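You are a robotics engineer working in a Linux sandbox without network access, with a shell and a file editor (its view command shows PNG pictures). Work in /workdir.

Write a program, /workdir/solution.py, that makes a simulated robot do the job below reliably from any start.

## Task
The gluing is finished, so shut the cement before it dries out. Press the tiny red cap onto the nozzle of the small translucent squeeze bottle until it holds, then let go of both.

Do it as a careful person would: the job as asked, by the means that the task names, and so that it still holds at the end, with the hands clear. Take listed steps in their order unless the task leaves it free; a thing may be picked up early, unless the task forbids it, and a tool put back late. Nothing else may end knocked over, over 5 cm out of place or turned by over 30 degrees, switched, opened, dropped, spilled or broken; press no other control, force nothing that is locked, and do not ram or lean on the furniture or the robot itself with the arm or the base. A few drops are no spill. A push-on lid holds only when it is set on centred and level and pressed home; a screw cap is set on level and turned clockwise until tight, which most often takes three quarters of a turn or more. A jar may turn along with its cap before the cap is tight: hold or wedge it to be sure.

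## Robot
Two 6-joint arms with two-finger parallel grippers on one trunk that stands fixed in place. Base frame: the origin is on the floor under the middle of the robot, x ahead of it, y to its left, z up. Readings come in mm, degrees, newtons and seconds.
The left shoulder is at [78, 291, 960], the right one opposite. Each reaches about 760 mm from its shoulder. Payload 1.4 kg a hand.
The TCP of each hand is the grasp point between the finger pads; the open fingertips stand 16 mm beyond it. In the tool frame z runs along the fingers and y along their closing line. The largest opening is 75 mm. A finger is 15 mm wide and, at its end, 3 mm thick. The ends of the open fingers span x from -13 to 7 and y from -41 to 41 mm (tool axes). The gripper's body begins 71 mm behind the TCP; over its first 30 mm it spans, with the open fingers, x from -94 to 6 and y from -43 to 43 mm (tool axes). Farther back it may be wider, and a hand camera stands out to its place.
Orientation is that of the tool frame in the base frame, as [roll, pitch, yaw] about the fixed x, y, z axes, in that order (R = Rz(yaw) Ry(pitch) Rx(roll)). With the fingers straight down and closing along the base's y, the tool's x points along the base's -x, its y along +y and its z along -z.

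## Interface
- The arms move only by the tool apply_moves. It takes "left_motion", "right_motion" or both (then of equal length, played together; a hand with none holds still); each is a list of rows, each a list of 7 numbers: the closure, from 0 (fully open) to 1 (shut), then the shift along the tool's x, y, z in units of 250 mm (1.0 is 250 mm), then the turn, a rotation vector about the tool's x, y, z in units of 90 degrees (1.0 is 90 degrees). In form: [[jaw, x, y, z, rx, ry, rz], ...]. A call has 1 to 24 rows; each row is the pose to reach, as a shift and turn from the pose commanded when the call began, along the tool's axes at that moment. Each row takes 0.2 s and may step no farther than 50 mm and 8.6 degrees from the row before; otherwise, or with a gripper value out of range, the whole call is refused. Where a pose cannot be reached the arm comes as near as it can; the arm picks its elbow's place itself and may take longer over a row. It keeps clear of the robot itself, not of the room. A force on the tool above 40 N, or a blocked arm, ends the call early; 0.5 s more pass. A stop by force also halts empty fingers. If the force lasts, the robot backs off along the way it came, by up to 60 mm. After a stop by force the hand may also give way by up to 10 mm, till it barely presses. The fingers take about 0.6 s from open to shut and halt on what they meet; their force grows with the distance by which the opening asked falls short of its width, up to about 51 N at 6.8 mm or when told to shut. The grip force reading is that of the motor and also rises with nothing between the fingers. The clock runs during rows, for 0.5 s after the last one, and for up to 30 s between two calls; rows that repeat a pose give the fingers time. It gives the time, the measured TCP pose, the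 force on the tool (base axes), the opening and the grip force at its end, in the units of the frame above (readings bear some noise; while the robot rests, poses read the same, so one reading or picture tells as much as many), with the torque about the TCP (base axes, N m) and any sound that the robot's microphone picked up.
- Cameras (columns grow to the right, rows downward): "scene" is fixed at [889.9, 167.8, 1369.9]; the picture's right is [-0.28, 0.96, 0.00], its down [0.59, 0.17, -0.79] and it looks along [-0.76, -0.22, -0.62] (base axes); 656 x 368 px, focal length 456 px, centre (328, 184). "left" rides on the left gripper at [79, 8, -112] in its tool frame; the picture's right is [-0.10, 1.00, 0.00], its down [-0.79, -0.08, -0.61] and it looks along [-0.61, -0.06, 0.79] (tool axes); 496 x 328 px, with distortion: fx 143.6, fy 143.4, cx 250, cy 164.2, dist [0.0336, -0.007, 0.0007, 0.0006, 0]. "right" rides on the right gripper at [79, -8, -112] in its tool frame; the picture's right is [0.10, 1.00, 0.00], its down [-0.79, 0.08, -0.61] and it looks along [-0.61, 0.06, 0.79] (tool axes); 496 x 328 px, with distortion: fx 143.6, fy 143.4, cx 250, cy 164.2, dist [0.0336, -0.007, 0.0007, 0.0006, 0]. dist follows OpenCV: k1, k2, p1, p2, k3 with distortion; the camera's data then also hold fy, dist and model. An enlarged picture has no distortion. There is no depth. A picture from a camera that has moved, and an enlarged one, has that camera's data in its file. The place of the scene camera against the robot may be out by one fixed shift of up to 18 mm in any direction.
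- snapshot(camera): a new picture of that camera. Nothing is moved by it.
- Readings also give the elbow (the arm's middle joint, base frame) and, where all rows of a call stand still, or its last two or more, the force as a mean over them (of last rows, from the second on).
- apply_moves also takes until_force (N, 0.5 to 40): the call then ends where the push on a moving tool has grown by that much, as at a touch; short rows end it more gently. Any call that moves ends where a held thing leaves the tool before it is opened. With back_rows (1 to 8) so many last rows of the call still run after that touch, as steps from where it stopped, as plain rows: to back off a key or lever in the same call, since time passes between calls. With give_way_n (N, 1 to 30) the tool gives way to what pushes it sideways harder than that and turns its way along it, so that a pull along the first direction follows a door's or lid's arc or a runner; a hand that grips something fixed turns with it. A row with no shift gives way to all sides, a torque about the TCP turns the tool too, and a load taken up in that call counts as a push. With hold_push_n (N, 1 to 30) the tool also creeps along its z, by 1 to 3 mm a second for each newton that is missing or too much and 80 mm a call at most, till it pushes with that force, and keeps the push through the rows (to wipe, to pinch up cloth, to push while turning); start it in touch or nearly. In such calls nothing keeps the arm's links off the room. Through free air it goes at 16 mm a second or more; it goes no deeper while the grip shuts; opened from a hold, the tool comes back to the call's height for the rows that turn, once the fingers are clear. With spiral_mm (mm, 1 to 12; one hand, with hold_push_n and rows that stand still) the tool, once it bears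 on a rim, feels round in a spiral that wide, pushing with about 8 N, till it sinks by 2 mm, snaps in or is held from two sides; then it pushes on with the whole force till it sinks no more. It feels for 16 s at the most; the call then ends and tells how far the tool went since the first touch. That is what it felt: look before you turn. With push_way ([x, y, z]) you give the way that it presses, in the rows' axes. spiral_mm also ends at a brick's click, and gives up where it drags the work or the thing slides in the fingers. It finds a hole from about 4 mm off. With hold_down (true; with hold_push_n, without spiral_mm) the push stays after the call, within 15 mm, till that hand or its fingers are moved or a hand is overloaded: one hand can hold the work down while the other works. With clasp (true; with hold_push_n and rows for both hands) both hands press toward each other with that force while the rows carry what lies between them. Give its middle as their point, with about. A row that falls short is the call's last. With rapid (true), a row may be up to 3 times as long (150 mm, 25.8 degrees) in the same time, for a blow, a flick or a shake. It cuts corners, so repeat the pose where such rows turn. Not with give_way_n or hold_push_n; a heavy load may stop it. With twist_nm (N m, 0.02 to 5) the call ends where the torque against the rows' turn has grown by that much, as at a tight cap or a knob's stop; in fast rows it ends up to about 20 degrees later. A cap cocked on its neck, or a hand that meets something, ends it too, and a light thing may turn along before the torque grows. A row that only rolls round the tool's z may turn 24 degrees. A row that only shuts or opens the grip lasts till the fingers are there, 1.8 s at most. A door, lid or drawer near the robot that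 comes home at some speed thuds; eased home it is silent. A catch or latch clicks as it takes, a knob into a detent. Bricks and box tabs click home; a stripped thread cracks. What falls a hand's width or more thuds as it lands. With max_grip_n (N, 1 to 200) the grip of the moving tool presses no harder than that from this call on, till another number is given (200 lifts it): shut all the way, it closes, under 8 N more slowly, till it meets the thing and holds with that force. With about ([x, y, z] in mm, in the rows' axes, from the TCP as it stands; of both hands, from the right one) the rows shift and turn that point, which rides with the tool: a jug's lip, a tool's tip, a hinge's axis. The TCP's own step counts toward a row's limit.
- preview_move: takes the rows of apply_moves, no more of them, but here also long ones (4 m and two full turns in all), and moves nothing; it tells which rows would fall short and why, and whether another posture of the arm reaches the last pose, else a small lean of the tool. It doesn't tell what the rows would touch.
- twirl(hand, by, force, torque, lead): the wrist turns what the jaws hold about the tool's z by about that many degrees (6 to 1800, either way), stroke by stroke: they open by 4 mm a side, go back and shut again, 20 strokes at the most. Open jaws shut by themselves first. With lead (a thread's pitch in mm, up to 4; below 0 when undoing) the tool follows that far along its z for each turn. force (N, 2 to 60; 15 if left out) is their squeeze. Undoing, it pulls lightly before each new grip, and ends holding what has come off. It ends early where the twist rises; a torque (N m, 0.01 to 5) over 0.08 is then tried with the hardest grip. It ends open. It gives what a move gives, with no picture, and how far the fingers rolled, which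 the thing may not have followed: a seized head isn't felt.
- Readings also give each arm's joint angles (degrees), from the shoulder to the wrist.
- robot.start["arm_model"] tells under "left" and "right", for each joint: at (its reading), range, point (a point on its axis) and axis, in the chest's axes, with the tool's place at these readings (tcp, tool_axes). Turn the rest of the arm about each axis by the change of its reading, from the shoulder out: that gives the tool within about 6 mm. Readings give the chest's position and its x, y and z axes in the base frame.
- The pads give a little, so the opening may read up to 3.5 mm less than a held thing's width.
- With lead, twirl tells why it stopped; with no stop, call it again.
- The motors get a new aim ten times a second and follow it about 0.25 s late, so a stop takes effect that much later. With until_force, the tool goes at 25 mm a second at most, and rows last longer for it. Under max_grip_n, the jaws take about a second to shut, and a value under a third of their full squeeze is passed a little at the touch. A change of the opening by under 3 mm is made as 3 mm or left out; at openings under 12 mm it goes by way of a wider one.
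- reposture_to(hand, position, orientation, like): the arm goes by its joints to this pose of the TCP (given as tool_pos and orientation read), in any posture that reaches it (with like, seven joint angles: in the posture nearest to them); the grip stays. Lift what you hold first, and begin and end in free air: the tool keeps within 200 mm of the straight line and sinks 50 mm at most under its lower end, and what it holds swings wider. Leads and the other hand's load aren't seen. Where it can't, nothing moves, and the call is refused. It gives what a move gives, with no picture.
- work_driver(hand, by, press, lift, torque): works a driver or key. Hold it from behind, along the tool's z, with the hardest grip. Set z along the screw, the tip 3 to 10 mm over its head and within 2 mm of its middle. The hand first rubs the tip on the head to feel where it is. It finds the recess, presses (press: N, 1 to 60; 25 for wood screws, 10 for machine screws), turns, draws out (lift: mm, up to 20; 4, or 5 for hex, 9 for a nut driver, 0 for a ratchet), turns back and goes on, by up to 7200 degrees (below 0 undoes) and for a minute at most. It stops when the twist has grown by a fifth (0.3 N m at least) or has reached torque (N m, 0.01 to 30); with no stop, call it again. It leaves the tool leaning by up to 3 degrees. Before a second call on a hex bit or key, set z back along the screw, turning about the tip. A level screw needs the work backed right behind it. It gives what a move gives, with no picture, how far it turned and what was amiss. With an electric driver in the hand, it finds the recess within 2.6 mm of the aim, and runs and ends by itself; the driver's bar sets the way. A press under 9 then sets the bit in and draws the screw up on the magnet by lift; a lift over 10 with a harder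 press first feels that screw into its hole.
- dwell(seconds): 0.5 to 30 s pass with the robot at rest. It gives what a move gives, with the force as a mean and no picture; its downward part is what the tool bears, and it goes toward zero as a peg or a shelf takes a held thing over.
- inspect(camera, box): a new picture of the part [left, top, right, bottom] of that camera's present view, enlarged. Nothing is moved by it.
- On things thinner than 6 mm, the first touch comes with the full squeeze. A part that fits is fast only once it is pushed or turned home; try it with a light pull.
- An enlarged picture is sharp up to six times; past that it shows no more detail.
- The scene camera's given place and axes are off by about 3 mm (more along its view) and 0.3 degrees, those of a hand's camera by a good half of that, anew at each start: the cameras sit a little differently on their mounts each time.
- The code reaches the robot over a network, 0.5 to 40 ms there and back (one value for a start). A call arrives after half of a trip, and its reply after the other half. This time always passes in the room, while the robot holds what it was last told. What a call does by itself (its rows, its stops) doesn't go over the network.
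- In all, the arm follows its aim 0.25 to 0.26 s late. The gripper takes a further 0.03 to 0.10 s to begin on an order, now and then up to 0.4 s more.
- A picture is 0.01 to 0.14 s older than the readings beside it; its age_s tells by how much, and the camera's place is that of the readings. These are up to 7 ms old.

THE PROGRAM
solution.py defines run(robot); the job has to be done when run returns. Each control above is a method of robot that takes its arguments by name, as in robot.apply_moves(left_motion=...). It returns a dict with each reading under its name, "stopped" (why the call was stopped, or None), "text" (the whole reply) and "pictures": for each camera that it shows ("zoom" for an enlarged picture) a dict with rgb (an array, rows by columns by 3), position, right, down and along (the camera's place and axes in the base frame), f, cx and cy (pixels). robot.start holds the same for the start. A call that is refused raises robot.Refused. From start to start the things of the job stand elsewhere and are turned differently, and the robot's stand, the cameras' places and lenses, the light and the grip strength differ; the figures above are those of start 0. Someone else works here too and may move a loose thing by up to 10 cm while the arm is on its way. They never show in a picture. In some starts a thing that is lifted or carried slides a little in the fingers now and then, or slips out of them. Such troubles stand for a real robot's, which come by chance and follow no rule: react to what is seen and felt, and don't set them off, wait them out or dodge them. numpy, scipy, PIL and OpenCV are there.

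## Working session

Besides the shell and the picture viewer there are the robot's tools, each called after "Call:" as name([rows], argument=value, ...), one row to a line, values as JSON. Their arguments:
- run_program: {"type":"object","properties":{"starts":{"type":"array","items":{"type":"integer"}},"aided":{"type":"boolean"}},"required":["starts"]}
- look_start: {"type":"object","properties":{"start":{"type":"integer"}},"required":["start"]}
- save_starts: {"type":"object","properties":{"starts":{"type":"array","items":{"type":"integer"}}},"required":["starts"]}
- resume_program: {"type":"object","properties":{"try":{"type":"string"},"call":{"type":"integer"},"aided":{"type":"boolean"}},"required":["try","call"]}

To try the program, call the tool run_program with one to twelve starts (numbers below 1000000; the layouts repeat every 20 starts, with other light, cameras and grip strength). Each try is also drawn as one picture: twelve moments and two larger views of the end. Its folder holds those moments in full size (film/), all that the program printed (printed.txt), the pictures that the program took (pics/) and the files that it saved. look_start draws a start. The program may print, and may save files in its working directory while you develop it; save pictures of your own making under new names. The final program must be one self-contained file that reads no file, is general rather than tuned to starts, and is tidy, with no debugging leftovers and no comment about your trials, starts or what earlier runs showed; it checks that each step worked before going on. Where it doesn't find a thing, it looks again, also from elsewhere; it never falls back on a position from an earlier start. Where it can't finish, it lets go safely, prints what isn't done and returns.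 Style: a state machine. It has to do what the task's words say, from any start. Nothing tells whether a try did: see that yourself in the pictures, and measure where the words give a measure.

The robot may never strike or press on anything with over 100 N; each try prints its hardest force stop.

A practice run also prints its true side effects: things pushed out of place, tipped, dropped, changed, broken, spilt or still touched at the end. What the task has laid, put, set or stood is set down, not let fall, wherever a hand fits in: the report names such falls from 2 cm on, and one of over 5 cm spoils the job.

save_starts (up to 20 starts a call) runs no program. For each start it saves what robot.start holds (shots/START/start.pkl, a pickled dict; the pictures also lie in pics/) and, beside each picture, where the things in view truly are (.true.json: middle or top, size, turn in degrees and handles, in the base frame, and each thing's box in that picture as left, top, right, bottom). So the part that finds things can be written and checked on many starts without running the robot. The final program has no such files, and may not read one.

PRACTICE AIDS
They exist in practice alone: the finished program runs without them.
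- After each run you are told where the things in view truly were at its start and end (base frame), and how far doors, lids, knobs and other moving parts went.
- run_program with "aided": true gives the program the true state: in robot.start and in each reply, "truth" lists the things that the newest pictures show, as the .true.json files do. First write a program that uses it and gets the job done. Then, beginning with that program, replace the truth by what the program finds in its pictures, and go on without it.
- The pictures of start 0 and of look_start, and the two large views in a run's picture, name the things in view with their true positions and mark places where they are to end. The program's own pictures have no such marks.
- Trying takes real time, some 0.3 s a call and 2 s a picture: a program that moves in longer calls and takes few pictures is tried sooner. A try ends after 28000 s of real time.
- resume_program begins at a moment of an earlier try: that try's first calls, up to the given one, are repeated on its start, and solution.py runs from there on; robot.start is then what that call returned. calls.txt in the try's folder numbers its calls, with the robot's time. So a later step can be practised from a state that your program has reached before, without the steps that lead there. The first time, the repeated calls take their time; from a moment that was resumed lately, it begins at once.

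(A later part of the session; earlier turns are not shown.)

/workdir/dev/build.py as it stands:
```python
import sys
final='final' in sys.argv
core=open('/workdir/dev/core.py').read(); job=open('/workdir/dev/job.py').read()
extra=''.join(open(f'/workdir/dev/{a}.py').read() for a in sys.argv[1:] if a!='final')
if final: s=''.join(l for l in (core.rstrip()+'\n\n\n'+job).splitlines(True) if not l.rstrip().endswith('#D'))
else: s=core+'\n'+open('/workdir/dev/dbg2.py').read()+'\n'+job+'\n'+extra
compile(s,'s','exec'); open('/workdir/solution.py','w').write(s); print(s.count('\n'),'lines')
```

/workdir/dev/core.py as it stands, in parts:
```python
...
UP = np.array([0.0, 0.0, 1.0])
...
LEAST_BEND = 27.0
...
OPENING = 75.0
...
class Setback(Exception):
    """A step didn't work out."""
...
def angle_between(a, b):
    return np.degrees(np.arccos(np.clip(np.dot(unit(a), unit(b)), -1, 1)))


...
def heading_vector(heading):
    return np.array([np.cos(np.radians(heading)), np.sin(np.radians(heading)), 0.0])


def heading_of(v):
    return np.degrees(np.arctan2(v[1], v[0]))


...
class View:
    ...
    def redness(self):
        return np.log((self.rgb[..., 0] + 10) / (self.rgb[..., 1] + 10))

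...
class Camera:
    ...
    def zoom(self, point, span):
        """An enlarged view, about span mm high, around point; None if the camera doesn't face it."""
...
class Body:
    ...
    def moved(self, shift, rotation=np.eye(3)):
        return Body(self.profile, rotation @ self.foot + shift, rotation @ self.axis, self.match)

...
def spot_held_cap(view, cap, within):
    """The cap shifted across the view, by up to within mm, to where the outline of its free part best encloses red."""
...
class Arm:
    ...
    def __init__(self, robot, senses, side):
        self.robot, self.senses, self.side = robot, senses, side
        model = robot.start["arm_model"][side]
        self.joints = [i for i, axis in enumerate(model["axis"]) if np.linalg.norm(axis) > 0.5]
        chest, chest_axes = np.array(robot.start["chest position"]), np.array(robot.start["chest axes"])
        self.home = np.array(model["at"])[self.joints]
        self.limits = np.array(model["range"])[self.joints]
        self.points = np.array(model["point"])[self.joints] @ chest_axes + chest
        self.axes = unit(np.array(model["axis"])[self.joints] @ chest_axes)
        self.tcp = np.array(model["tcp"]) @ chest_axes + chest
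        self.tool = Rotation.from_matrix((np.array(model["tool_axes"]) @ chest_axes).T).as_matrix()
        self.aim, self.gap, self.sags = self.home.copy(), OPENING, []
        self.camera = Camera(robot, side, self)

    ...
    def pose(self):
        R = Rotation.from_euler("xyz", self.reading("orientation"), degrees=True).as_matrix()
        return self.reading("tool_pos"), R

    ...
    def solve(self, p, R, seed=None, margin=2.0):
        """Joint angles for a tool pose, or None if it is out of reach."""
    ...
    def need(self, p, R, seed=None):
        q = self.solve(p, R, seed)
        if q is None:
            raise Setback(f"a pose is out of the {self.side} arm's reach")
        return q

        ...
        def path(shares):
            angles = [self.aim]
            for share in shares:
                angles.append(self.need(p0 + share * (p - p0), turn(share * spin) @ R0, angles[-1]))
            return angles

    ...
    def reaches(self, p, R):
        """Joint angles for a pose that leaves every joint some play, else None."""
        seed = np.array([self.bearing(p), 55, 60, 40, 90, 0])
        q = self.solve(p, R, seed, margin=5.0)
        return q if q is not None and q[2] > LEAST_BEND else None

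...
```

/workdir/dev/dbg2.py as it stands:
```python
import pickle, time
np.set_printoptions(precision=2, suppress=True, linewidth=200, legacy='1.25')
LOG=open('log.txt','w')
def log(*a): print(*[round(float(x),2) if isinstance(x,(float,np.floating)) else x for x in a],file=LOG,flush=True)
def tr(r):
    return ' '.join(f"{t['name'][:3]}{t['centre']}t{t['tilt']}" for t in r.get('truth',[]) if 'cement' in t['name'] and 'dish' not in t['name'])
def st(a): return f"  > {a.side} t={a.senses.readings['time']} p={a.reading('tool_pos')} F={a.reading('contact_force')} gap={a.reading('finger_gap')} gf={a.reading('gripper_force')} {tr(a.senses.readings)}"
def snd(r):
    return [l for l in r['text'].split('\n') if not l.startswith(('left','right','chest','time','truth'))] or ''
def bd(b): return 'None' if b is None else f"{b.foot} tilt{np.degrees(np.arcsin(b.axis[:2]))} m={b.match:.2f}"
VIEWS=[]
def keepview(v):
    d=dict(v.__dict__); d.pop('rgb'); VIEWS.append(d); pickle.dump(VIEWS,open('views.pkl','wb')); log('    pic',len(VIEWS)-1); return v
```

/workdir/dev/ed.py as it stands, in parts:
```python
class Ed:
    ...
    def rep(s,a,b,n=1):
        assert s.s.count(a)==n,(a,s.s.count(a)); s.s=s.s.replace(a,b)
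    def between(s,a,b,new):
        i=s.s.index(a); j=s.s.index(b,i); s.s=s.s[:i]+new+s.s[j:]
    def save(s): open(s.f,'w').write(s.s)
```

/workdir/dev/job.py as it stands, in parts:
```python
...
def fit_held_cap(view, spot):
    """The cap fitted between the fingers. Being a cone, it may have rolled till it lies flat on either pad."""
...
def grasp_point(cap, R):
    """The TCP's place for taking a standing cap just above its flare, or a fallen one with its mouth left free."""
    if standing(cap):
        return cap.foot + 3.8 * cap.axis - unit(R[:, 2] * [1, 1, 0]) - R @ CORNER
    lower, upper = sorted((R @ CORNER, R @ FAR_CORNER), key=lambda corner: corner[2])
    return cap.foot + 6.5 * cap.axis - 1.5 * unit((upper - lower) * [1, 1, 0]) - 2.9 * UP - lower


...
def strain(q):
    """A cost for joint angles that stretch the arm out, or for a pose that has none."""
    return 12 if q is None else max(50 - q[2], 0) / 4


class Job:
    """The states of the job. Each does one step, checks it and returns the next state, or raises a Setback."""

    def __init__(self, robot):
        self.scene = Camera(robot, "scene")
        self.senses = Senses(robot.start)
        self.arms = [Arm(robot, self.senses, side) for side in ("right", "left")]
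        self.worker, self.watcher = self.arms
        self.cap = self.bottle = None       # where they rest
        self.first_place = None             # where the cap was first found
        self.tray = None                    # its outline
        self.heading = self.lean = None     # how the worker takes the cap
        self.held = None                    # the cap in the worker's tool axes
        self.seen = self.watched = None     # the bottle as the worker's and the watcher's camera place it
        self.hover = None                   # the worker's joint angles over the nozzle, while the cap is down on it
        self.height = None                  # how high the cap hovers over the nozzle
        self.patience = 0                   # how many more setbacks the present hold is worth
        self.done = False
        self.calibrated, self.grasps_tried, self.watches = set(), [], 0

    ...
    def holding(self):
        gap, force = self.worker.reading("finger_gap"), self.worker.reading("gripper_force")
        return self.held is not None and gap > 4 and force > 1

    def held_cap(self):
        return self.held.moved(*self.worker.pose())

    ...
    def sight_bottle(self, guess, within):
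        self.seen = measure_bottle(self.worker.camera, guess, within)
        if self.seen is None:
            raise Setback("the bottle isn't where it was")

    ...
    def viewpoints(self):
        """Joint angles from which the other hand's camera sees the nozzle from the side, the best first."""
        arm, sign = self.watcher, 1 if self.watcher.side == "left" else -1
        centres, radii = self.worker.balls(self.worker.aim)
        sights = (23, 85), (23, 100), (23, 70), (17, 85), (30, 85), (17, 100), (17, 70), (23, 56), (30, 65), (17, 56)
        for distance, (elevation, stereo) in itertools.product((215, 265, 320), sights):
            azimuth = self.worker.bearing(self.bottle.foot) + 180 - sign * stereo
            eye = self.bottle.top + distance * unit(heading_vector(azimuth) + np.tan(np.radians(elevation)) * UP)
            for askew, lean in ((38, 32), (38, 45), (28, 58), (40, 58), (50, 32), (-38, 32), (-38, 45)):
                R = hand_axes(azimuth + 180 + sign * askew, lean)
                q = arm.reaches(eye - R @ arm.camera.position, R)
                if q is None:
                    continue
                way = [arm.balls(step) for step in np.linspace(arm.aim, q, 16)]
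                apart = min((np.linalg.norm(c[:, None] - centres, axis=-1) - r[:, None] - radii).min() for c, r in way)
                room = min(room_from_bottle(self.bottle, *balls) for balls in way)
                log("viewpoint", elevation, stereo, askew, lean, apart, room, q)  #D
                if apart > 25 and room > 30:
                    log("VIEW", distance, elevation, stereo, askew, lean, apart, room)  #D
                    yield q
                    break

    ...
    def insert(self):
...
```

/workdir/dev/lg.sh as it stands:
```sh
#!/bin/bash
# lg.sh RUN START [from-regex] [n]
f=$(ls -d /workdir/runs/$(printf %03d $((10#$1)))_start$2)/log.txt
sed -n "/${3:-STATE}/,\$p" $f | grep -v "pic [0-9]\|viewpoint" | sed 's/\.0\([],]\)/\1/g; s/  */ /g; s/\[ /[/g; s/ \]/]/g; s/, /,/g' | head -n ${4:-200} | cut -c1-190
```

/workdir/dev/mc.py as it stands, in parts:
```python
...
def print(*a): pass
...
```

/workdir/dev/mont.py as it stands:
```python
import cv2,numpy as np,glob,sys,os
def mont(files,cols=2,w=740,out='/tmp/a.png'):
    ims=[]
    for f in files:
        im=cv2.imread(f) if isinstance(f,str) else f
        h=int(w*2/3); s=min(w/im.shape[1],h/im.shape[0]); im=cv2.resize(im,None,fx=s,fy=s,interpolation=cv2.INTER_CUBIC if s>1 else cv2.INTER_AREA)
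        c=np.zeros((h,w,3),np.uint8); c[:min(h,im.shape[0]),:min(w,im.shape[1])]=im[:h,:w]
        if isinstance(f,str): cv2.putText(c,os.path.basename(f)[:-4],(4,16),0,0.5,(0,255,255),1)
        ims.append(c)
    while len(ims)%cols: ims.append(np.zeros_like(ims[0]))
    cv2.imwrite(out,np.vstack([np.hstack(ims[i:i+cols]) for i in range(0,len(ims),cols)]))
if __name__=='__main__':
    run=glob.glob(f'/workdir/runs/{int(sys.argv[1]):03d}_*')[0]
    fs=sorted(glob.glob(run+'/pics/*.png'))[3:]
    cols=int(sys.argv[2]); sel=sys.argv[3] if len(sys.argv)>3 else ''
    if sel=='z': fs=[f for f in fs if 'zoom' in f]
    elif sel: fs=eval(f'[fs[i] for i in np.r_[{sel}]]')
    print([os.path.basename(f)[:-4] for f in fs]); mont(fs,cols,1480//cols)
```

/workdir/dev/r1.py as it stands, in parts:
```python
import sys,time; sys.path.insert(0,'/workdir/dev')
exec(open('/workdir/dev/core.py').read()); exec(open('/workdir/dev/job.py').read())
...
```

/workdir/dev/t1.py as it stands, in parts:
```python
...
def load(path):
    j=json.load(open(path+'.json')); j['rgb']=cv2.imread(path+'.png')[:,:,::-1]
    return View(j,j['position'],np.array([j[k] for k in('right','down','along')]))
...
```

```bash
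cd /workdir; ls runs/055_start1003/pics/*.png | sed 's/.*\///' | tr '\n' ' ' | cut -c1-3000; echo; awk '$2>225 && $2<300' runs/055_start1003/calls.txt | tr '\n' ';'; ls runs/055_start1000/pics/*.png | sed 's/.*\///' | tr '\n' ' '
```

```text
000_left.png 000_right.png 000_scene.png 004_scene.png 005_zoom.png 006_zoom.png 007_zoom.png 008_zoom.png 011_zoom.png 013_zoom.png 014_scene.png 015_zoom.png 019_zoom.png 021_zoom.png 029_scene.png 030_zoom.png 031_zoom.png 032_zoom.png 033_zoom.png 037_zoom.png 038_scene.png 039_zoom.png 043_zoom.png 045_zoom.png 053_scene.png 054_zoom.png 055_zoom.png 056_zoom.png 057_zoom.png 061_zoom.png 062_scene.png 063_zoom.png 067_zoom.png 074_scene.png 075_zoom.png 076_zoom.png 077_zoom.png 078_zoom.png 082_zoom.png 083_scene.png 084_zoom.png 087_zoom.png 090_zoom.png 097_scene.png 098_zoom.png 099_zoom.png 100_zoom.png 101_zoom.png 105_zoom.png 106_scene.png 107_zoom.png 110_zoom.png 118_scene.png 119_zoom.png 120_zoom.png 121_zoom.png 122_zoom.png 126_zoom.png 127_scene.png 128_zoom.png 131_zoom.png 134_zoom.png 136_zoom.png 143_scene.png 144_zoom.png 145_zoom.png 146_zoom.png 147_zoom.png 150_zoom.png 151_scene.png 152_zoom.png 155_zoom.png 162_scene.png 163_zoom.png 164_zoom.png 165_zoom.png 166_zoom.png 169_zoom.png 170_scene.png 171_zoom.png 174_zoom.png 176_zoom.png 178_zoom.png 182_zoom.png 186_zoom.png 187_scene.png 188_zoom.png 190_zoom.png 191_scene.png 192_zoom.png 202_scene.png 203_zoom.png 204_zoom.png 205_zoom.png 206_zoom.png 208_zoom.png 210_zoom.png 211_scene.png 212_zoom.png 216_zoom.png 218_zoom.png 220_zoom.png 223_zoom.png 225_zoom.png 227_zoom.png 229_zoom.png 231_zoom.png 233_zoom.png 236_zoom.png 242_scene.png 243_zoom.png 244_zoom.png 245_zoom.png 246_zoom.png 249_zoom.png 250_scene.png 251_zoom.png 255_zoom.png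 257_zoom.png 259_zoom.png 261_zoom.png 265_zoom.png 268_zoom.png 269_zoom.png 271_zoom.png 273_zoom.png 276_zoom.png 277_zoom.png 278_zoom.png 280_zoom.png 281_zoom.png 283_zoom.png 284_zoom.png 286_zoom.png 287_zoom.png 293_zoom.png 294_zoom.png 

146 228.2 s apply_moves;147 228.2 s inspect;148 228.3 s snapshot;149 228.4 s inspect;150 230.0 s apply_moves;151 233.2 s apply_moves;152 233.2 s inspect;153 236.8 s apply_moves;154 236.8 s inspect;155 239.8 s apply_moves;156 239.8 s inspect;157 241.7 s apply_moves;158 243.1 s apply_moves;159 243.1 s inspect;160 246.2 s apply_moves;161 249.3 s apply_moves;162 252.5 s apply_moves;163 252.5 s inspect;164 252.6 s snapshot;165 252.7 s inspect;166 254.2 s apply_moves;167 254.2 s inspect;168 254.3 s snapshot;169 254.4 s inspect;170 256.5 s apply_moves;171 259.2 s apply_moves;172 263.6 s apply_moves;173 264.3 s reposture_to;174 265.5 s apply_moves;175 268.9 s apply_moves;176 272.6 s apply_moves;177 276.4 s apply_moves;178 276.4 s snapshot;179 276.5 s inspect;180 276.8 s inspect;181 277.4 s inspect;182 277.4 s inspect;183 282.2 s apply_moves;184 282.3 s inspect;185 286.7 s apply_moves;186 286.7 s inspect;187 286.8 s snapshot;188 286.8 s inspect;189 288.5 s apply_moves;190 293.9 s apply_moves;191 294.6 s apply_moves;192 294.6 s inspect;193 298.2 s apply_moves;194 298.2 s inspect;000_left.png 000_right.png 000_scene.png 004_scene.png 005_zoom.png 006_zoom.png 007_zoom.png 008_zoom.png 011_zoom.png 013_zoom.png 014_scene.png 015_zoom.png 018_zoom.png 021_zoom.png 023_zoom.png 026_zoom.png 028_zoom.png 032_zoom.png 036_zoom.png 037_zoom.png 046_scene.png 047_zoom.png 048_zoom.png 049_zoom.png 050_zoom.png 054_zoom.png 055_scene.png 056_zoom.png 059_zoom.png 062_zoom.png 064_zoom.png 067_zoom.png 084_scene.png 085_zoom.png 086_zoom.png 087_zoom.png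 088_zoom.png 092_zoom.png 093_scene.png 094_zoom.png 095_zoom.png 098_zoom.png 101_zoom.png 103_zoom.png 105_zoom.png 108_zoom.png 110_zoom.png 112_zoom.png 116_zoom.png 119_zoom.png 120_zoom.png 123_zoom.png 126_zoom.png 129_zoom.png 131_zoom.png 132_zoom.png 133_zoom.png 138_scene.png 139_zoom.png 141_zoom.png 142_zoom.png 144_zoom.png 147_zoom.png 149_zoom.png 150_zoom.png 151_zoom.png 155_scene.png 156_zoom.png 158_zoom.png 159_zoom.png 161_zoom.png 163_zoom.png 166_zoom.png 167_zoom.png 168_zoom.png 170_zoom.png 171_zoom.png 173_zoom.png 174_zoom.png 180_zoom.png 181_zoom.png 
```

```bash
cd /workdir; cat > dev/pn.py <<'E'
# pn.py COLS RUN_START:num,num (file numbers)
import sys,glob,cv2
sys.path.insert(0,'/workdir/dev')
from mont import mont
ims=[]
for a in sys.argv[2:]:
    r,idx=a.split(':',1); n,s=r.split('_')
    for i in idx.split(','):
        im=cv2.imread(glob.glob(f'/workdir/runs/{int(n):03d}_start{s}/pics/{int(i):03d}_*.png')[0]); cv2.putText(im,f'{r}:{i}',(4,24),0,0.8,(0,255,255),2); ims.append(im)
c=int(sys.argv[1]); mont(ims,c,1480//c)
E
python3 dev/pn.py 4 55_1003:178,182,186,190 55_1000:32,36,37,116,129,132,133,147,150,151,166,168
```

```text
(no output)
```

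View /tmp/a.png

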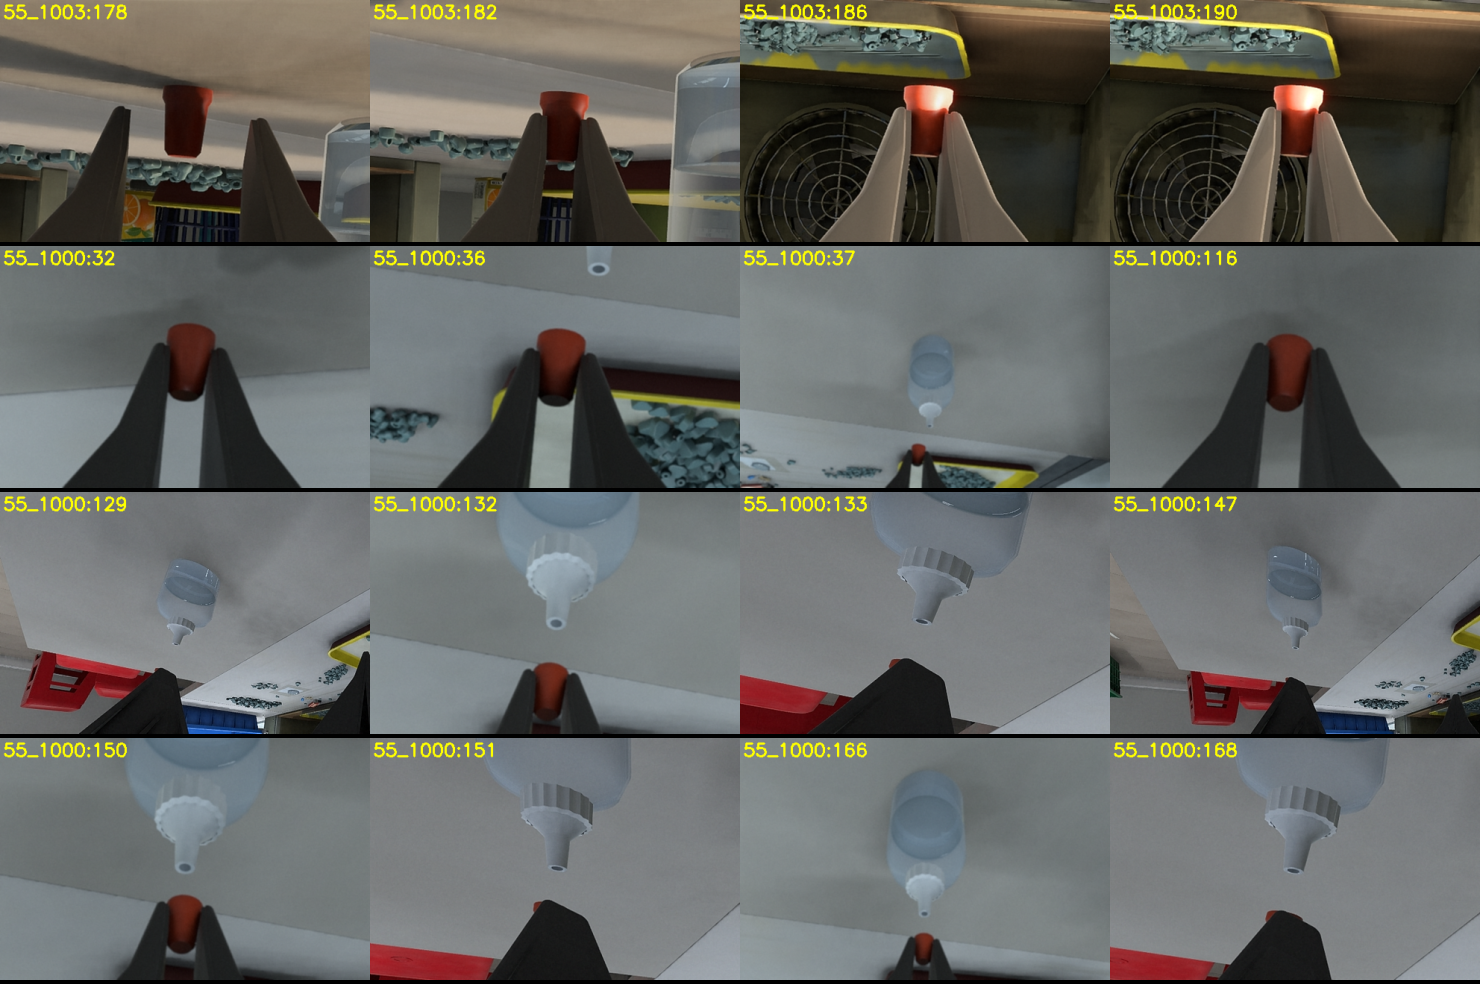

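```bash
cd /workdir; cat dev/ed.py; grep -n "strain\|MOST_SETBACKS\|check_hold" dev/core.py dev/job.py; grep -n "def need" -A8 dev/core.py; grep -n "def settle" -A14 dev/core.py; grep -n "def check_hold" -A22 dev/job.py; cat dev/x12.py
```

```text
class Ed:
    def __init__(s,f): s.f=f; s.s=open(f).read()
    def rep(s,a,b,n=1):
        assert s.s.count(a)==n,(a,s.s.count(a)); s.s=s.s.replace(a,b)
    def between(s,a,b,new):
        i=s.s.index(a); j=s.s.index(b,i); s.s=s.s[:i]+new+s.s[j:]
    def save(s): open(s.f,'w').write(s.s)
dev/core.py:27:MOST_SETBACKS = 14
dev/job.py:147:def strain(q):
dev/job.py:287:            cost = abs(lean - 35) / 5 + strain(arm.reaches(beyond, R))
dev/job.py:300:                    cost += 2 * index + strain(arm.reaches(grasp_point(self.cap, R) + 30 * UP, R))
dev/job.py:304:        if not options or len(self.grasps_tried) > MOST_SETBACKS:
dev/job.py:380:        self.check_hold()
dev/job.py:390:    def check_hold(self, view=None):
dev/job.py:419:                options.append((strain(q) + 0.8 * tilt, mouth - leaning @ self.held.foot, leaning))
dev/job.py:438:        self.check_hold()
dev/job.py:494:        self.check_hold(views[0])
dev/job.py:672:    while state and setbacks < MOST_SETBACKS + 3:
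dev/job.py:680:            state = job.recover if setbacks < MOST_SETBACKS else job.give_up
573:    def need(self, p, R, seed=None):
574-        q = self.solve(p, R, seed)
575-        if q is None:
576-            raise Setback(f"a pose is out of the {self.side} arm's reach")
577-        return q
578-
579-    def move(self, q):
580-        self.sags = []
581-        for stop in np.linspace(self.aim, q, len(self.ramp(q)) // 20 + 2)[1:]:
618:    def settle(self, p, R):
619-        """Comes to rest at a pose with every joint arriving from the same side, allowing for the sag seen there."""
620-        p = p + (np.mean(self.sags[-4:], axis=0) if self.sags else 0)
621-        q = self.need(p, R)
622-        if q[2] < LEAST_BEND:
623-            raise Setback(f"the {self.side} arm would be too stretched to be steady")
624-        near = q - TRAIL
625-        self.play(self.ramp(near + DETOUR, 0.5) + [near + DETOUR * k for k in (1, 0.7, 0.4, 0.15, 0, 0)] + [q, q])
626-        self.sags.append(p - self.pose()[0])
627-        log("   elbow", q[2], self.angles()[2])  #D
628-
629-    def grip(self, gap):
630-        self.gap = gap
631-        self.play([self.aim] * 2)
390:    def check_hold(self, view=None):
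391-        """Measures how the cap sits in the fingers now, since it may have slid.
392-
393-        Its pitch doesn't show from here, and against a red ground the last measure has to stand."""
394-        if not self.holding():
395-            raise Setback("the cap isn't in the fingers")
396-        p, R = self.worker.pose()
397-        view = view or self.worker.camera.zoom(self.held_cap().middle, 45)
398-        cap = fit_held_cap(view, spot_held_cap(view, self.held_cap(), 7))
399-        held = cap.moved(-R.T @ p, R.T)
400-        log("hold", held.foot, held.foot - self.held.foot, angle_between(held.axis, self.held.axis), bd(cap))  #D
401-        if cap.match > 0.43:
402-            self.held = held
403-        elif np.mean(view.redness() > 0.45) < 0.06:
404-            self.patience -= 1
405-            raise Setback("it is unclear how the cap sits in the fingers")
406-
407-    # Bringing it over the nozzle.
408-
409-    def capping_pose(self, bottle, height, most_tilt):
410-        """The hand's pose that holds the cap so high over the nozzle, tilted only as far as that eases the reach."""
411-        mouth = bottle.top + height * bottle.axis
412-        R = hand_axes(self.worker.bearing(self.bottle.foot), self.lean)
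import inspect as _i, textwrap as _t
def run(robot, _run=run):
    x=[t for t in robot.start['truth'] if 'squeeze' in t['name']][0]['centre'][0]
    src=open('solution.py').read(); i=src.index('    def viewpoints(self)'); s=_t.dedent(src[i:src.index('    def watch(self)')])
    if x<400: s=s.replace('(215, 265, 320)','(320,)')
    elif x<470: s=s.replace('(215, 265, 320)','(265,)').replace('(23, 85), (23, 100), (23, 70), (17, 85), (30, 85), (17, 100), (17, 70), ','')
    else: s=s.replace('(38, 32), (38, 45), (28, 58), ','')
    d={}; exec(s,globals(),d); Job.viewpoints=d['viewpoints']; _run(robot)
```

```bash
cd /workdir; python3 - <<'E'
import sys; sys.path.insert(0,'dev')
from ed import Ed
c=Ed('dev/core.py')
c.rep('MOST_SETBACKS = 14','MOST_SETBACKS = 20')
c.rep('''        self.aim, self.gap, self.sags = self.home.copy(), OPENING, []
''','''        self.aim, self.gap, self.sags, self.shortfalls = self.home.copy(), OPENING, [], 0
''')
c.rep('''    def need(self, p, R, seed=None):
        q = self.solve(p, R, seed)
        if q is None:
            raise Setback(f"a pose is out of the {self.side} arm's reach")
        return q
''','''    def need(self, p, R, seed=None, least_bend=-np.inf):
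        q = self.solve(p, R, seed)
        if q is None or q[2] < least_bend:
            self.shortfalls += 1
            raise Setback(f"a pose is out of the {self.side} arm's reach")
        return q
''')
c.rep('''        q = self.need(p, R)
        if q[2] < LEAST_BEND:
            raise Setback(f"the {self.side} arm would be too stretched to be steady")
''','''        q = self.need(p, R, least_bend=LEAST_BEND)
''')
c.save()
j=Ed('dev/job.py')
j.between('def strain(q):','class Job:','''def strain(q, shortfalls=0):
    """A cost for joint angles that stretch the arm out, or for a pose that has none. Each shortfall raises it."""
    bend = 2 if q is None else q[2]
    return (max(50 - bend, 0) + shortfalls * max(70 - bend, 0)) / 4


''')
j.rep('strain(arm.reaches(beyond, R))','strain(arm.reaches(beyond, R), arm.shortfalls)')
j.rep('strain(arm.reaches(grasp_point(self.cap, R) + 30 * UP, R))','strain(arm.reaches(grasp_point(self.cap, R) + 30 * UP, R), arm.shortfalls)')
j.between('    def check_hold(self','    # Bringing it over','''    def measure_hold(self, view=None):
        """Measures how the cap sits in the fingers now, since it may have slid, and tells whether that is clear.

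        Its pitch doesn't show from here, and against a red ground the last measure has to stand."""
        if not self.holding():
            raise Setback("the cap isn't in the fingers")
        p, R = self.worker.pose()
        view = view or self.worker.camera.zoom(self.held_cap().middle, 45)
        cap = fit_held_cap(view, spot_held_cap(view, self.held_cap(), 7))
        held = cap.moved(-R.T @ p, R.T)  #D
        log("hold", held.foot, held.foot - self.held.foot, angle_between(held.axis, self.held.axis), bd(cap))  #D
        if cap.match > 0.43:
            self.held = cap.moved(-R.T @ p, R.T)
        return cap.match > 0.43 or np.mean(view.redness() > 0.45) > 0.06

    def check_hold(self, view=None):
        if not self.measure_hold(view):
            self.patience -= 1
            raise Setback("it is unclear how the cap sits in the fingers")

''')
j.rep('''        self.check_hold()
        self.sight_bottle(self.bottle, 45)''','''        self.measure_hold()
        self.sight_bottle(self.bottle, 45)''')
j.rep('''            self.patience = 0
            raise Setback("the cap can't be brought''','''            self.patience = 0
            self.worker.shortfalls += 1
            raise Setback("the cap can't be brought''')
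j.rep('sights = (23, 85), (23, 100), (23, 70), (17, 85), (30, 85),','sights = (23, 85), (17, 85), (23, 100), (23, 70), (30, 85),')
j.save()
E
cat > dev/x14.py <<'E'
# worst-case scene camera shift (aided): the horizontal error is set to 22 mm in a chosen direction
_fb=Job.find_bottle
def run(robot,_run=run):
    b=np.array([t for t in robot.start['truth'] if 'squeeze' in t['name']][0]['centre'],float)
    state={'set':False}
    def find_bottle(self,camera,view):
        got=_fb(self,camera,view)
        if camera is self.scene and got and not state['set']:
            state['set']=True
            want=BIAS(b,robot)
            shift=(want-(got.foot-b))*[1,1,0]
            log('BIAS had',got.foot-b,'now',want)
            self.scene.position=self.scene.position+shift; view.position=view.position+shift
            got=_fb(self,camera,view)
        return got
    Job.find_bottle=find_bottle
    _run(robot)
def BIAS(b,robot):
    return -22*heading_vector(heading_of(b-[60,-300,0])*0.5)
E
python3 dev/build.py dev/x14.py; awk 'length>120 && !/#D/' dev/job.py dev/core.py; grep -h "^survey" runs/047_*/log.txt runs/052_*/log.txt | head -0; python3 - <<'E'
import json
for n in range(20):
    t=json.load(open(f'/workdir/shots/{n}/pics/000_scene.true.json'))
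    t=t if isinstance(t,list) else t.get('things',t)
    print(n,[(x['name'][:7],x.get('centre') or x.get('middle')) for x in t if 'cement' in x['name'] and 'dish' not in x['name']])
E
```

```text
0 [('squeeze', [337.0, 43.0, 791.0]), ('red cap', [573.0, -49.0, 756.0])]
1 [('squeeze', [409.0, -22.0, 791.0]), ('red cap', [573.0, -49.0, 756.0])]
2 [('squeeze', [475.0, 2.0, 791.0])]
3 [('squeeze', [556.0, 19.0, 791.0]), ('red cap', [608.0, -14.0, 756.0])]
4 [('squeeze', [342.0, 26.0, 791.0])]
5 [('squeeze', [368.0, 53.0, 791.0])]
6 [('squeeze', [414.0, -19.0, 791.0]), ('red cap', [537.0, -85.0, 756.0])]
7 [('squeeze', [419.0, 18.0, 791.0])]
8 [('squeeze', [639.0, 30.0, 791.0]), ('red cap', [643.0, -49.0, 756.0])]
9 [('squeeze', [613.0, 101.0, 791.0]), ('red cap', [608.0, -85.0, 756.0])]
10 [('squeeze', [363.0, 30.0, 791.0]), ('red cap', [608.0, -85.0, 756.0])]
11 [('squeeze', [384.0, -9.0, 791.0]), ('red cap', [537.0, -85.0, 756.0])]
12 [('squeeze', [466.0, 8.0, 791.0]), ('red cap', [573.0, -120.0, 756.0])]
13 [('squeeze', [513.0, -103.0, 791.0]), ('red cap', [573.0, -120.0, 756.0])]
14 [('squeeze', [512.0, -7.0, 791.0]), ('red cap', [537.0, -85.0, 756.0])]
15 [('squeeze', [530.0, -102.0, 791.0]), ('red cap', [608.0, -85.0, 756.0])]
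16 [('squeeze', [523.0, -14.0, 791.0]), ('red cap', [537.0, -85.0, 756.0])]
17 [('squeeze', [423.0, 38.0, 791.0])]
18 [('squeeze', [320.0, 127.0, 791.0])]
19 [('squeeze', [435.0, -76.0, 791.0])]Traceback (most recent call last):
  File "/workdir/dev/build.py", line 4, in <module>
    extra=''.join(open(f'/workdir/dev/{a}.py').read() for a in sys.argv[1:] if a!='final')
  File "/workdir/dev/build.py", line 4, in <genexpr>
    extra=''.join(open(f'/workdir/dev/{a}.py').read() for a in sys.argv[1:] if a!='final')
                  ~~~~^^^^^^^^^^^^^^^^^^^^^^^^
FileNotFoundError: [Errno 2] No such file or directory: '/workdir/dev/dev/x14.py.py'
```

```bash
cd /workdir; python3 dev/build.py x14
```

```text
1351 lines
```

Call:
run_program(starts=[1003,503,523,508,528,548,509,529,510,513,515,518], aided=true)

```text
start 1003: the program ran to its end; ended at 144 s after 93 calls; force stops 0; side effects: none; picture: runs/058_start1003/film.png
truly, at the start (base frame, mm): squeeze bottle of plastic cement middle [556.0, 19.0, 791.0], turned 150.0 degrees; square yellow-rimmed tray middle [504.0, 381.0, 760.0], turned -42.0 degrees; red cap of the cement bottle middle [608.0, -14.0, 756.0], turned -45.0 degrees
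truly, at the end (base frame, mm): squeeze bottle of plastic cement middle [557.0, 19.0, 791.0], turned 151.0 degrees; square yellow-rimmed tray middle [504.0, 381.0, 760.0], turned -42.0 degrees; red cap of the cement bottle middle [557.0, 19.0, 834.0], turned -60.0 degrees
Setback in grasp: a pose is out of the right arm's reach.
The cap is pressed onto the bottle.

start 503: the program ran to its end; ended at 107 s after 65 calls; force stops 0; side effects: none; picture: runs/058_start503/film.png
truly, at the start (base frame, mm): squeeze bottle of plastic cement middle [556.0, 18.0, 791.0], turned 150.0 degrees; red cap of the cement bottle middle [608.0, -14.0, 756.0], turned -45.0 degrees
truly, at the end (base frame, mm): squeeze bottle of plastic cement middle [557.0, 19.0, 791.0], turned 150.0 degrees; square yellow-rimmed tray middle [504.0, 381.0, 760.0], turned -42.0 degrees; red cap of the cement bottle middle [557.0, 19.0, 834.0], turned -91.0 degrees
The cap is pressed onto the bottle.

start 523: the program ran to its end; ended at 98 s after 59 calls; force stops 0; side effects: none; picture: runs/058_start523/film.png
truly, at the start (base frame, mm): squeeze bottle of plastic cement middle [556.0, 19.0, 791.0], turned 150.0 degrees; square yellow-rimmed tray middle [504.0, 381.0, 760.0], turned -42.0 degrees; red cap of the cement bottle middle [608.0, -14.0, 756.0], turned -45.0 degrees
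truly, at the end (base frame, mm): squeeze bottle of plastic cement middle [557.0, 19.0, 791.0], turned 151.0 degrees; square yellow-rimmed tray middle [504.0, 381.0, 760.0], turned -42.0 degrees; red cap of the cement bottle middle [557.0, 19.0, 834.0], turned -72.0 degrees
truly, parts that move: thumb key of the lighter slides from 0 (shut) to 5 (open) mm: -0 at the start, -0 to -0 on the way, -0 at the end
The cap is pressed onto the bottle.

start 508: the program ran to its end; ended at 53 s after 41 calls; force stops 0; side effects: glue cap tipped; picture: runs/058_start508/film.png
truly, at the start (base frame, mm): squeeze bottle of plastic cement middle [639.0, 30.0, 791.0], turned 175.0 degrees; square yellow-rimmed tray middle [539.0, 346.0, 760.0], turned -42.0 degrees
truly, at the end (base frame, mm): squeeze bottle of plastic cement middle [639.0, 30.0, 791.0], turned 175.0 degrees; square yellow-rimmed tray middle [539.0, 346.0, 760.0], turned -42.0 degrees
Setback in carry: the right arm stopped short.
No grasp is left that would bring the cap to the nozzle.
Not done: the cap isn't pressed onto the bottle.

start 528: the program ran to its end; ended at 95 s after 63 calls; force stops 0; side effects: none; picture: runs/058_start528/film.png
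truly, at the start (base frame, mm): squeeze bottle of plastic cement middle [639.0, 30.0, 791.0], turned 175.0 degrees; square yellow-rimmed tray middle [539.0, 346.0, 760.0], turned -42.0 degrees; red cap of the cement bottle middle [643.0, -49.0, 756.0], turned -45.0 degrees
truly, at the end (base frame, mm): squeeze bottle of plastic cement middle [639.0, 30.0, 791.0], turned 175.0 degrees; square yellow-rimmed tray middle [539.0, 346.0, 760.0], turned -42.0 degrees
truly, parts that move: thumb key of the lighter slides from 0 (shut) to 5 (open) mm: -0 at the start, -0 to -0 on the way, -0 at the end
The cap is pressed onto the bottle.

start 548: the program ran to its end; ended at 94 s after 63 calls; force stops 0; side effects: none; picture: runs/058_start548/film.png
truly, at the start (base frame, mm): squeeze bottle of plastic cement middle [639.0, 30.0, 791.0], turned 175.0 degrees; square yellow-rimmed tray middle [539.0, 346.0, 760.0], turned -42.0 degrees; red cap of the cement bottle middle [643.0, -49.0, 756.0], turned -45.0 degrees
truly, at the end (base frame, mm): squeeze bottle of plastic cement middle [639.0, 30.0, 791.0], turned 175.0 degrees; square yellow-rimmed tray middle [539.0, 346.0, 760.0], turned -42.0 degrees
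truly, parts that move: thumb key of the lighter slides from 0 (shut) to 5 (open) mm: -0 at the start, -0 to -0 on the way, -0 at the end
The cap is pressed onto the bottle.

start 509: the program ran to its end; ended at 94 s after 59 calls; force stops 0; side effects: none; picture: runs/058_start509/film.png
truly, at the start (base frame, mm): squeeze bottle of plastic cement middle [613.0, 101.0, 791.0], turned 117.0 degrees; square yellow-rimmed tray middle [504.0, 311.0, 760.0], turned -42.0 degrees; red cap of the cement bottle middle [608.0, -85.0, 756.0], turned -45.0 degrees
truly, at the end (base frame, mm): squeeze bottle of plastic cement middle [614.0, 101.0, 791.0], turned 117.0 degrees; square yellow-rimmed tray middle [504.0, 311.0, 760.0], turned -42.0 degrees; red cap of the cement bottle middle [614.0, 101.0, 834.0], turned -33.0 degrees; sponge middle [375.0, 658.0, 769.0]
The cap is pressed onto the bottle.

start 529: the program ran to its end; ended at 107 s after 64 calls; force stops 0; side effects: none; picture: runs/058_start529/film.png
truly, at the start (base frame, mm): squeeze bottle of plastic cement middle [613.0, 101.0, 791.0], turned 117.0 degrees; square yellow-rimmed tray middle [504.0, 311.0, 760.0], turned -42.0 degrees
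truly, at the end (base frame, mm): squeeze bottle of plastic cement middle [614.0, 101.0, 791.0], turned 117.0 degrees; square yellow-rimmed tray middle [504.0, 311.0, 760.0], turned -42.0 degrees; red cap of the cement bottle middle [614.0, 101.0, 834.0], turned -30.0 degrees; sponge middle [375.0, 658.0, 769.0]
truly, parts that move: thumb key of the lighter slides from 0 (shut) to 5 (open) mm: -0 at the start, -0 to -0 on the way, -0 at the end
The cap is pressed onto the bottle.

start 510: the program ran to its end; ended at 92 s after 64 calls; force stops 0; side effects: none; picture: runs/058_start510/film.png
truly, at the start (base frame, mm): squeeze bottle of plastic cement middle [363.0, 31.0, 791.0], turned -114.0 degrees; square yellow-rimmed tray middle [504.0, 311.0, 760.0], turned -42.0 degrees; red cap of the cement bottle middle [608.0, -85.0, 756.0], turned -45.0 degrees
truly, at the end (base frame, mm): squeeze bottle of plastic cement middle [363.0, 31.0, 791.0], turned -114.0 degrees; red cap of the cement bottle middle [363.0, 31.0, 834.0], turned -18.0 degrees; square yellow-rimmed tray middle [504.0, 311.0, 760.0], turned -42.0 degrees; sponge middle [375.0, 658.0, 769.0]
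The cap is pressed onto the bottle.

start 513: the program ran to its end; ended at 97 s after 64 calls; force stops 0; side effects: none; picture: runs/058_start513/film.png
truly, at the start (base frame, mm): squeeze bottle of plastic cement middle [513.0, -103.0, 791.0], turned -153.0 degrees; square yellow-rimmed tray middle [469.0, 275.0, 760.0], turned -42.0 degrees; red cap of the cement bottle middle [573.0, -120.0, 756.0], turned -45.0 degrees
truly, at the end (base frame, mm): squeeze bottle of plastic cement middle [514.0, -103.0, 791.0], turned -153.0 degrees; square yellow-rimmed tray middle [469.0, 275.0, 760.0], turned -42.0 degrees; red cap of the cement bottle middle [514.0, -103.0, 834.0], turned -29.0 degrees; sponge middle [339.0, 622.0, 769.0]; mobile phone middle [612.0, 429.0, 754.0], turned 23.0 degrees
The cap is pressed onto the bottle.

start 515: the program ran to its end; ended at 93 s after 59 calls; force stops 0; side effects: none; picture: runs/058_start515/film.png
truly, at the start (base frame, mm): squeeze bottle of plastic cement middle [530.0, -102.0, 791.0], turned 80.0 degrees; red cap of the cement bottle middle [608.0, -85.0, 756.0], turned -45.0 degrees; square yellow-rimmed tray middle [504.0, 310.0, 760.0], turned -42.0 degrees
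truly, at the end (base frame, mm): squeeze bottle of plastic cement middle [531.0, -101.0, 791.0], turned 80.0 degrees; square yellow-rimmed tray middle [504.0, 310.0, 760.0], turned -42.0 degrees; red cap of the cement bottle middle [531.0, -101.0, 834.0], turned -55.0 degrees; sponge middle [375.0, 658.0, 769.0]
The cap is pressed onto the bottle.

start 518: the program ran to its end; ended at 88 s after 65 calls; force stops 0; side effects: none; picture: runs/058_start518/film.png
truly, at the start (base frame, mm): squeeze bottle of plastic cement middle [320.0, 127.0, 791.0], turned -2.0 degrees; square yellow-rimmed tray middle [433.0, 381.0, 760.0], turned -42.0 degrees; red cap of the cement bottle middle [537.0, -14.0, 756.0], turned -45.0 degrees
truly, at the end (base frame, mm): squeeze bottle of plastic cement middle [320.0, 128.0, 791.0], turned -2.0 degrees; red cap of the cement bottle middle [320.0, 128.0, 834.0], turned -19.0 degrees; square yellow-rimmed tray middle [433.0, 381.0, 760.0], turned -42.0 degrees
The cap is pressed onto the bottle.
```

```bash
cd /workdir; dev/lg.sh 58 508 "STATE grasp" 90; grep -h "BIAS\|^plan" runs/058_*/log.txt
```

```text
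STATE grasp
 > right t=19.0 p=[584.3 -73.9 898.8] F=[0.1 -1.1 2.5] gap=21.8 gf=0.1 squ[639,30,791]t0 red[643,-49,756]t0 
 > right t=22.8 p=[648.3 -44.4 825.7] F=[-6.8 -3.2 0.6] gap=21.8 gf=0.1 squ[639,30,791]t0 red[643,-49,756]t0 
 cap right [647.07 -44.22 767.64] tilt[-4.31 0.97] m=1.00
 > right t=26.2 p=[639.3 -45.2 802.4] F=[0.4 -0.8 0.9] gap=21.8 gf=0.0 squ[639,30,791]t0 red[643,-49,756]t0 
 elbow 72.33 72.3
 cap right [644.66 -44.14 768.28] tilt[-6.72 -0.17] m=1.00
grasp [-3.17 0.43 -16.65] [-0.16 -1.53 -3.25]
 > right t=29.2 p=[637.4 -47.7 787.7] F=[-3. -1. 1.] gap=21.8 gf=0.0 squ[639,30,791]t0 red[643,-49,756]t0 
 elbow 73.95 73.93
 cap right [644.57 -45.22 768.36] tilt[-8.21 -1.43] m=0.96
grasp [-1.08 0.34 -1.9] [-0.98 -0.56 -5.17]
 > right t=32.0 p=[636.5 -48.4 783.5] F=[0.8 0.6 0.] gap=21.8 gf=0.1 squ[639,30,791]t0 red[643,-49,756]t0 
 elbow 74.31 74.45
 cap right [643.94 -45.41 768.31] tilt[-7.71 -1.03] m=0.84
grasp [-0.6 0.51 2.26] [-0.67 -0.53 -1.86]
 > right t=34.8 p=[635.5 -47.6 785.6] F=[-2.4 -0.1 -0.5] gap=21.8 gf=0.0 squ[639,30,791]t0 red[643,-49,756]t0 
 elbow 74.56 74.41
 cap right [644.06 -44.75 768.42] tilt[-7.89 -0.74] m=0.95
grasp [0.42 0.03 0.29] [-0.31 -1.32 -3.22]
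 > right t=36.2 p=[635.1 -47.7 785.5] F=[-1.3 -0.6 0.6] gap=6.6 gf=43.6 squ[639,30,791]t0 red[643,-50,756]t1 
 > right t=37.6 p=[631. -50. 795.2] F=[1.2 0.4 -2.2] gap=6.6 gf=43.2 squ[639,30,791]t0 red[638,-52,765]t2 
hold [8. -0.12 17.59] [-0.07 -0.11 -0.06] 1.15 [639.14 -47.46 777.85] tilt[-5.84 -1.08] m=0.65
STATE carry
pose 0.0 lean 44.7
 > right t=39.9 p=[633.9 -48.3 873.2] F=[0.7 -0.1 -0.3] gap=6.0 gf=0.1 squ[639,30,791]t0 red[773,-35,754]t96 ['heard: thud','stopped in row 7 (right hand): the held thing left the tool; the 
still > right t=40.6 p=[633.9 -48.2 873.] F=[0.1 0. 0.3] gap=6.0 gf=0.1 squ[639,30,791]t0 red[773,-35,754]t96
SETBACK the right arm stopped short 
STATE recover
STATE release
 > right t=41.8 p=[633.9 -48.2 873.1] F=[0.1 0.3 -0.3] gap=22.1 gf=0.0 squ[639,30,791]t0 red[773,-35,754]t96 
 > right t=42.9 p=[631. -48.7 873.] F=[-2.6 -0.8 -1.3] gap=22.1 gf=0.1 squ[639,30,791]t0 red[773,-35,754]t96 
STATE verify
STATE survey
 > right t=44.1 p=[631. -48.6 877.] F=[1.1 -0.2 -2.8] gap=22.1 gf=0.0 squ[639,30,791]t0 red[773,-35,754]t96 
 > right t=47.4 p=[484.9 -210.5 945.6] F=[2.8 0.5 0.] gap=22.1 gf=0.1 squ[639,30,791]t0 red[773,-35,754]t96 
 > right t=50.8 p=[260.9 -300.2 1000.5] F=[2.6 -0.1 0.9] gap=22.1 gf=0.0 squ[639,30,791]t0 
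 bottle scene 0.86 [615.98 25.29 747.56] tilt[0.64 -0.05] m=0.89
 bore 0.89 [-0.08 0.3]
 bottle scene 0.86 [614.92 25.86 746.11] tilt[0.39 0.07] m=0.90
 bore 0.8 [-0.01 0.38]
 cap scene [753.38 -37.03 758.11] tilt[15.99 -73.77] m=0.92
survey [751.26 -35.8 754.7] tilt[15.88 -72.44] m=0.92 [617.76 24.36 750.] tilt[0. 0.] m=0.91
STATE plan
STATE give_up
 > right t=53.3 p=[260.8 -300.2 1000.5] F=[0.6 0.7 0.2] gap=22.1 gf=0.1 squ[639,30,791]t0 
STATE retire
BIAS had [-17.93   5.51 -41.  ] now [-21.11  -6.2   -0.  ]
plan [ 8.08  0.   77.8  49.  ]
plan [14.98  0.   67.8  52.  ]
BIAS had [-15.92  -3.17 -41.  ] now [-21.11  -6.19  -0.  ]
plan [ 8.77  0.   77.85 52.  ]
BIAS had [  5.49  -5.66 -41.  ] now [-21.27  -5.63  -0.  ]
plan [ 3.4   0.   23.46 52.  ]
BIAS had [-11.33  -2.95 -41.  ] now [-20.93  -6.79  -0.  ]
plan [  4.38   1.   -36.75  46.  ]
BIAS had [  5.2    1.82 -41.  ] now [-20.13  -8.87  -0.  ]
plan [ 0.2   0.   21.22 34.  ]
BIAS had [  9.61  -0.25 -41.  ] now [-21.54  -4.48  -0.  ]
plan [ 6.16  0.    9.55 22.  ]
BIAS had [  1.52  14.14 -41.  ] now [-21.56  -4.36  -0.  ]
plan [ 2.23  0.   31.66 28.  ]
BIAS had [-11.18   2.05 -41.  ] now [-19.18 -10.78  -0.  ]
plan [ 0.2  0.  30.4 34. ]
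BIAS had [ -8.81  -0.24 -41.  ] now [-21.11  -6.2   -0.  ]
plan [ 8.91  0.   78.   52.  ]
BIAS had [  4.27   6.54 -41.  ] now [-21.27  -5.63  -0.  ]
plan [ 3.4   0.   23.29 52.  ]
BIAS had [-15.13  10.2  -41.  ] now [-20.93  -6.79  -0.  ]
plan [  4.43   1.   -36.74  46.  ]
BIAS had [-10.19   8.53 -41.  ] now [-21.27  -5.63  -0.  ]
plan [ 3.4   0.   23.47 52.  ]
```

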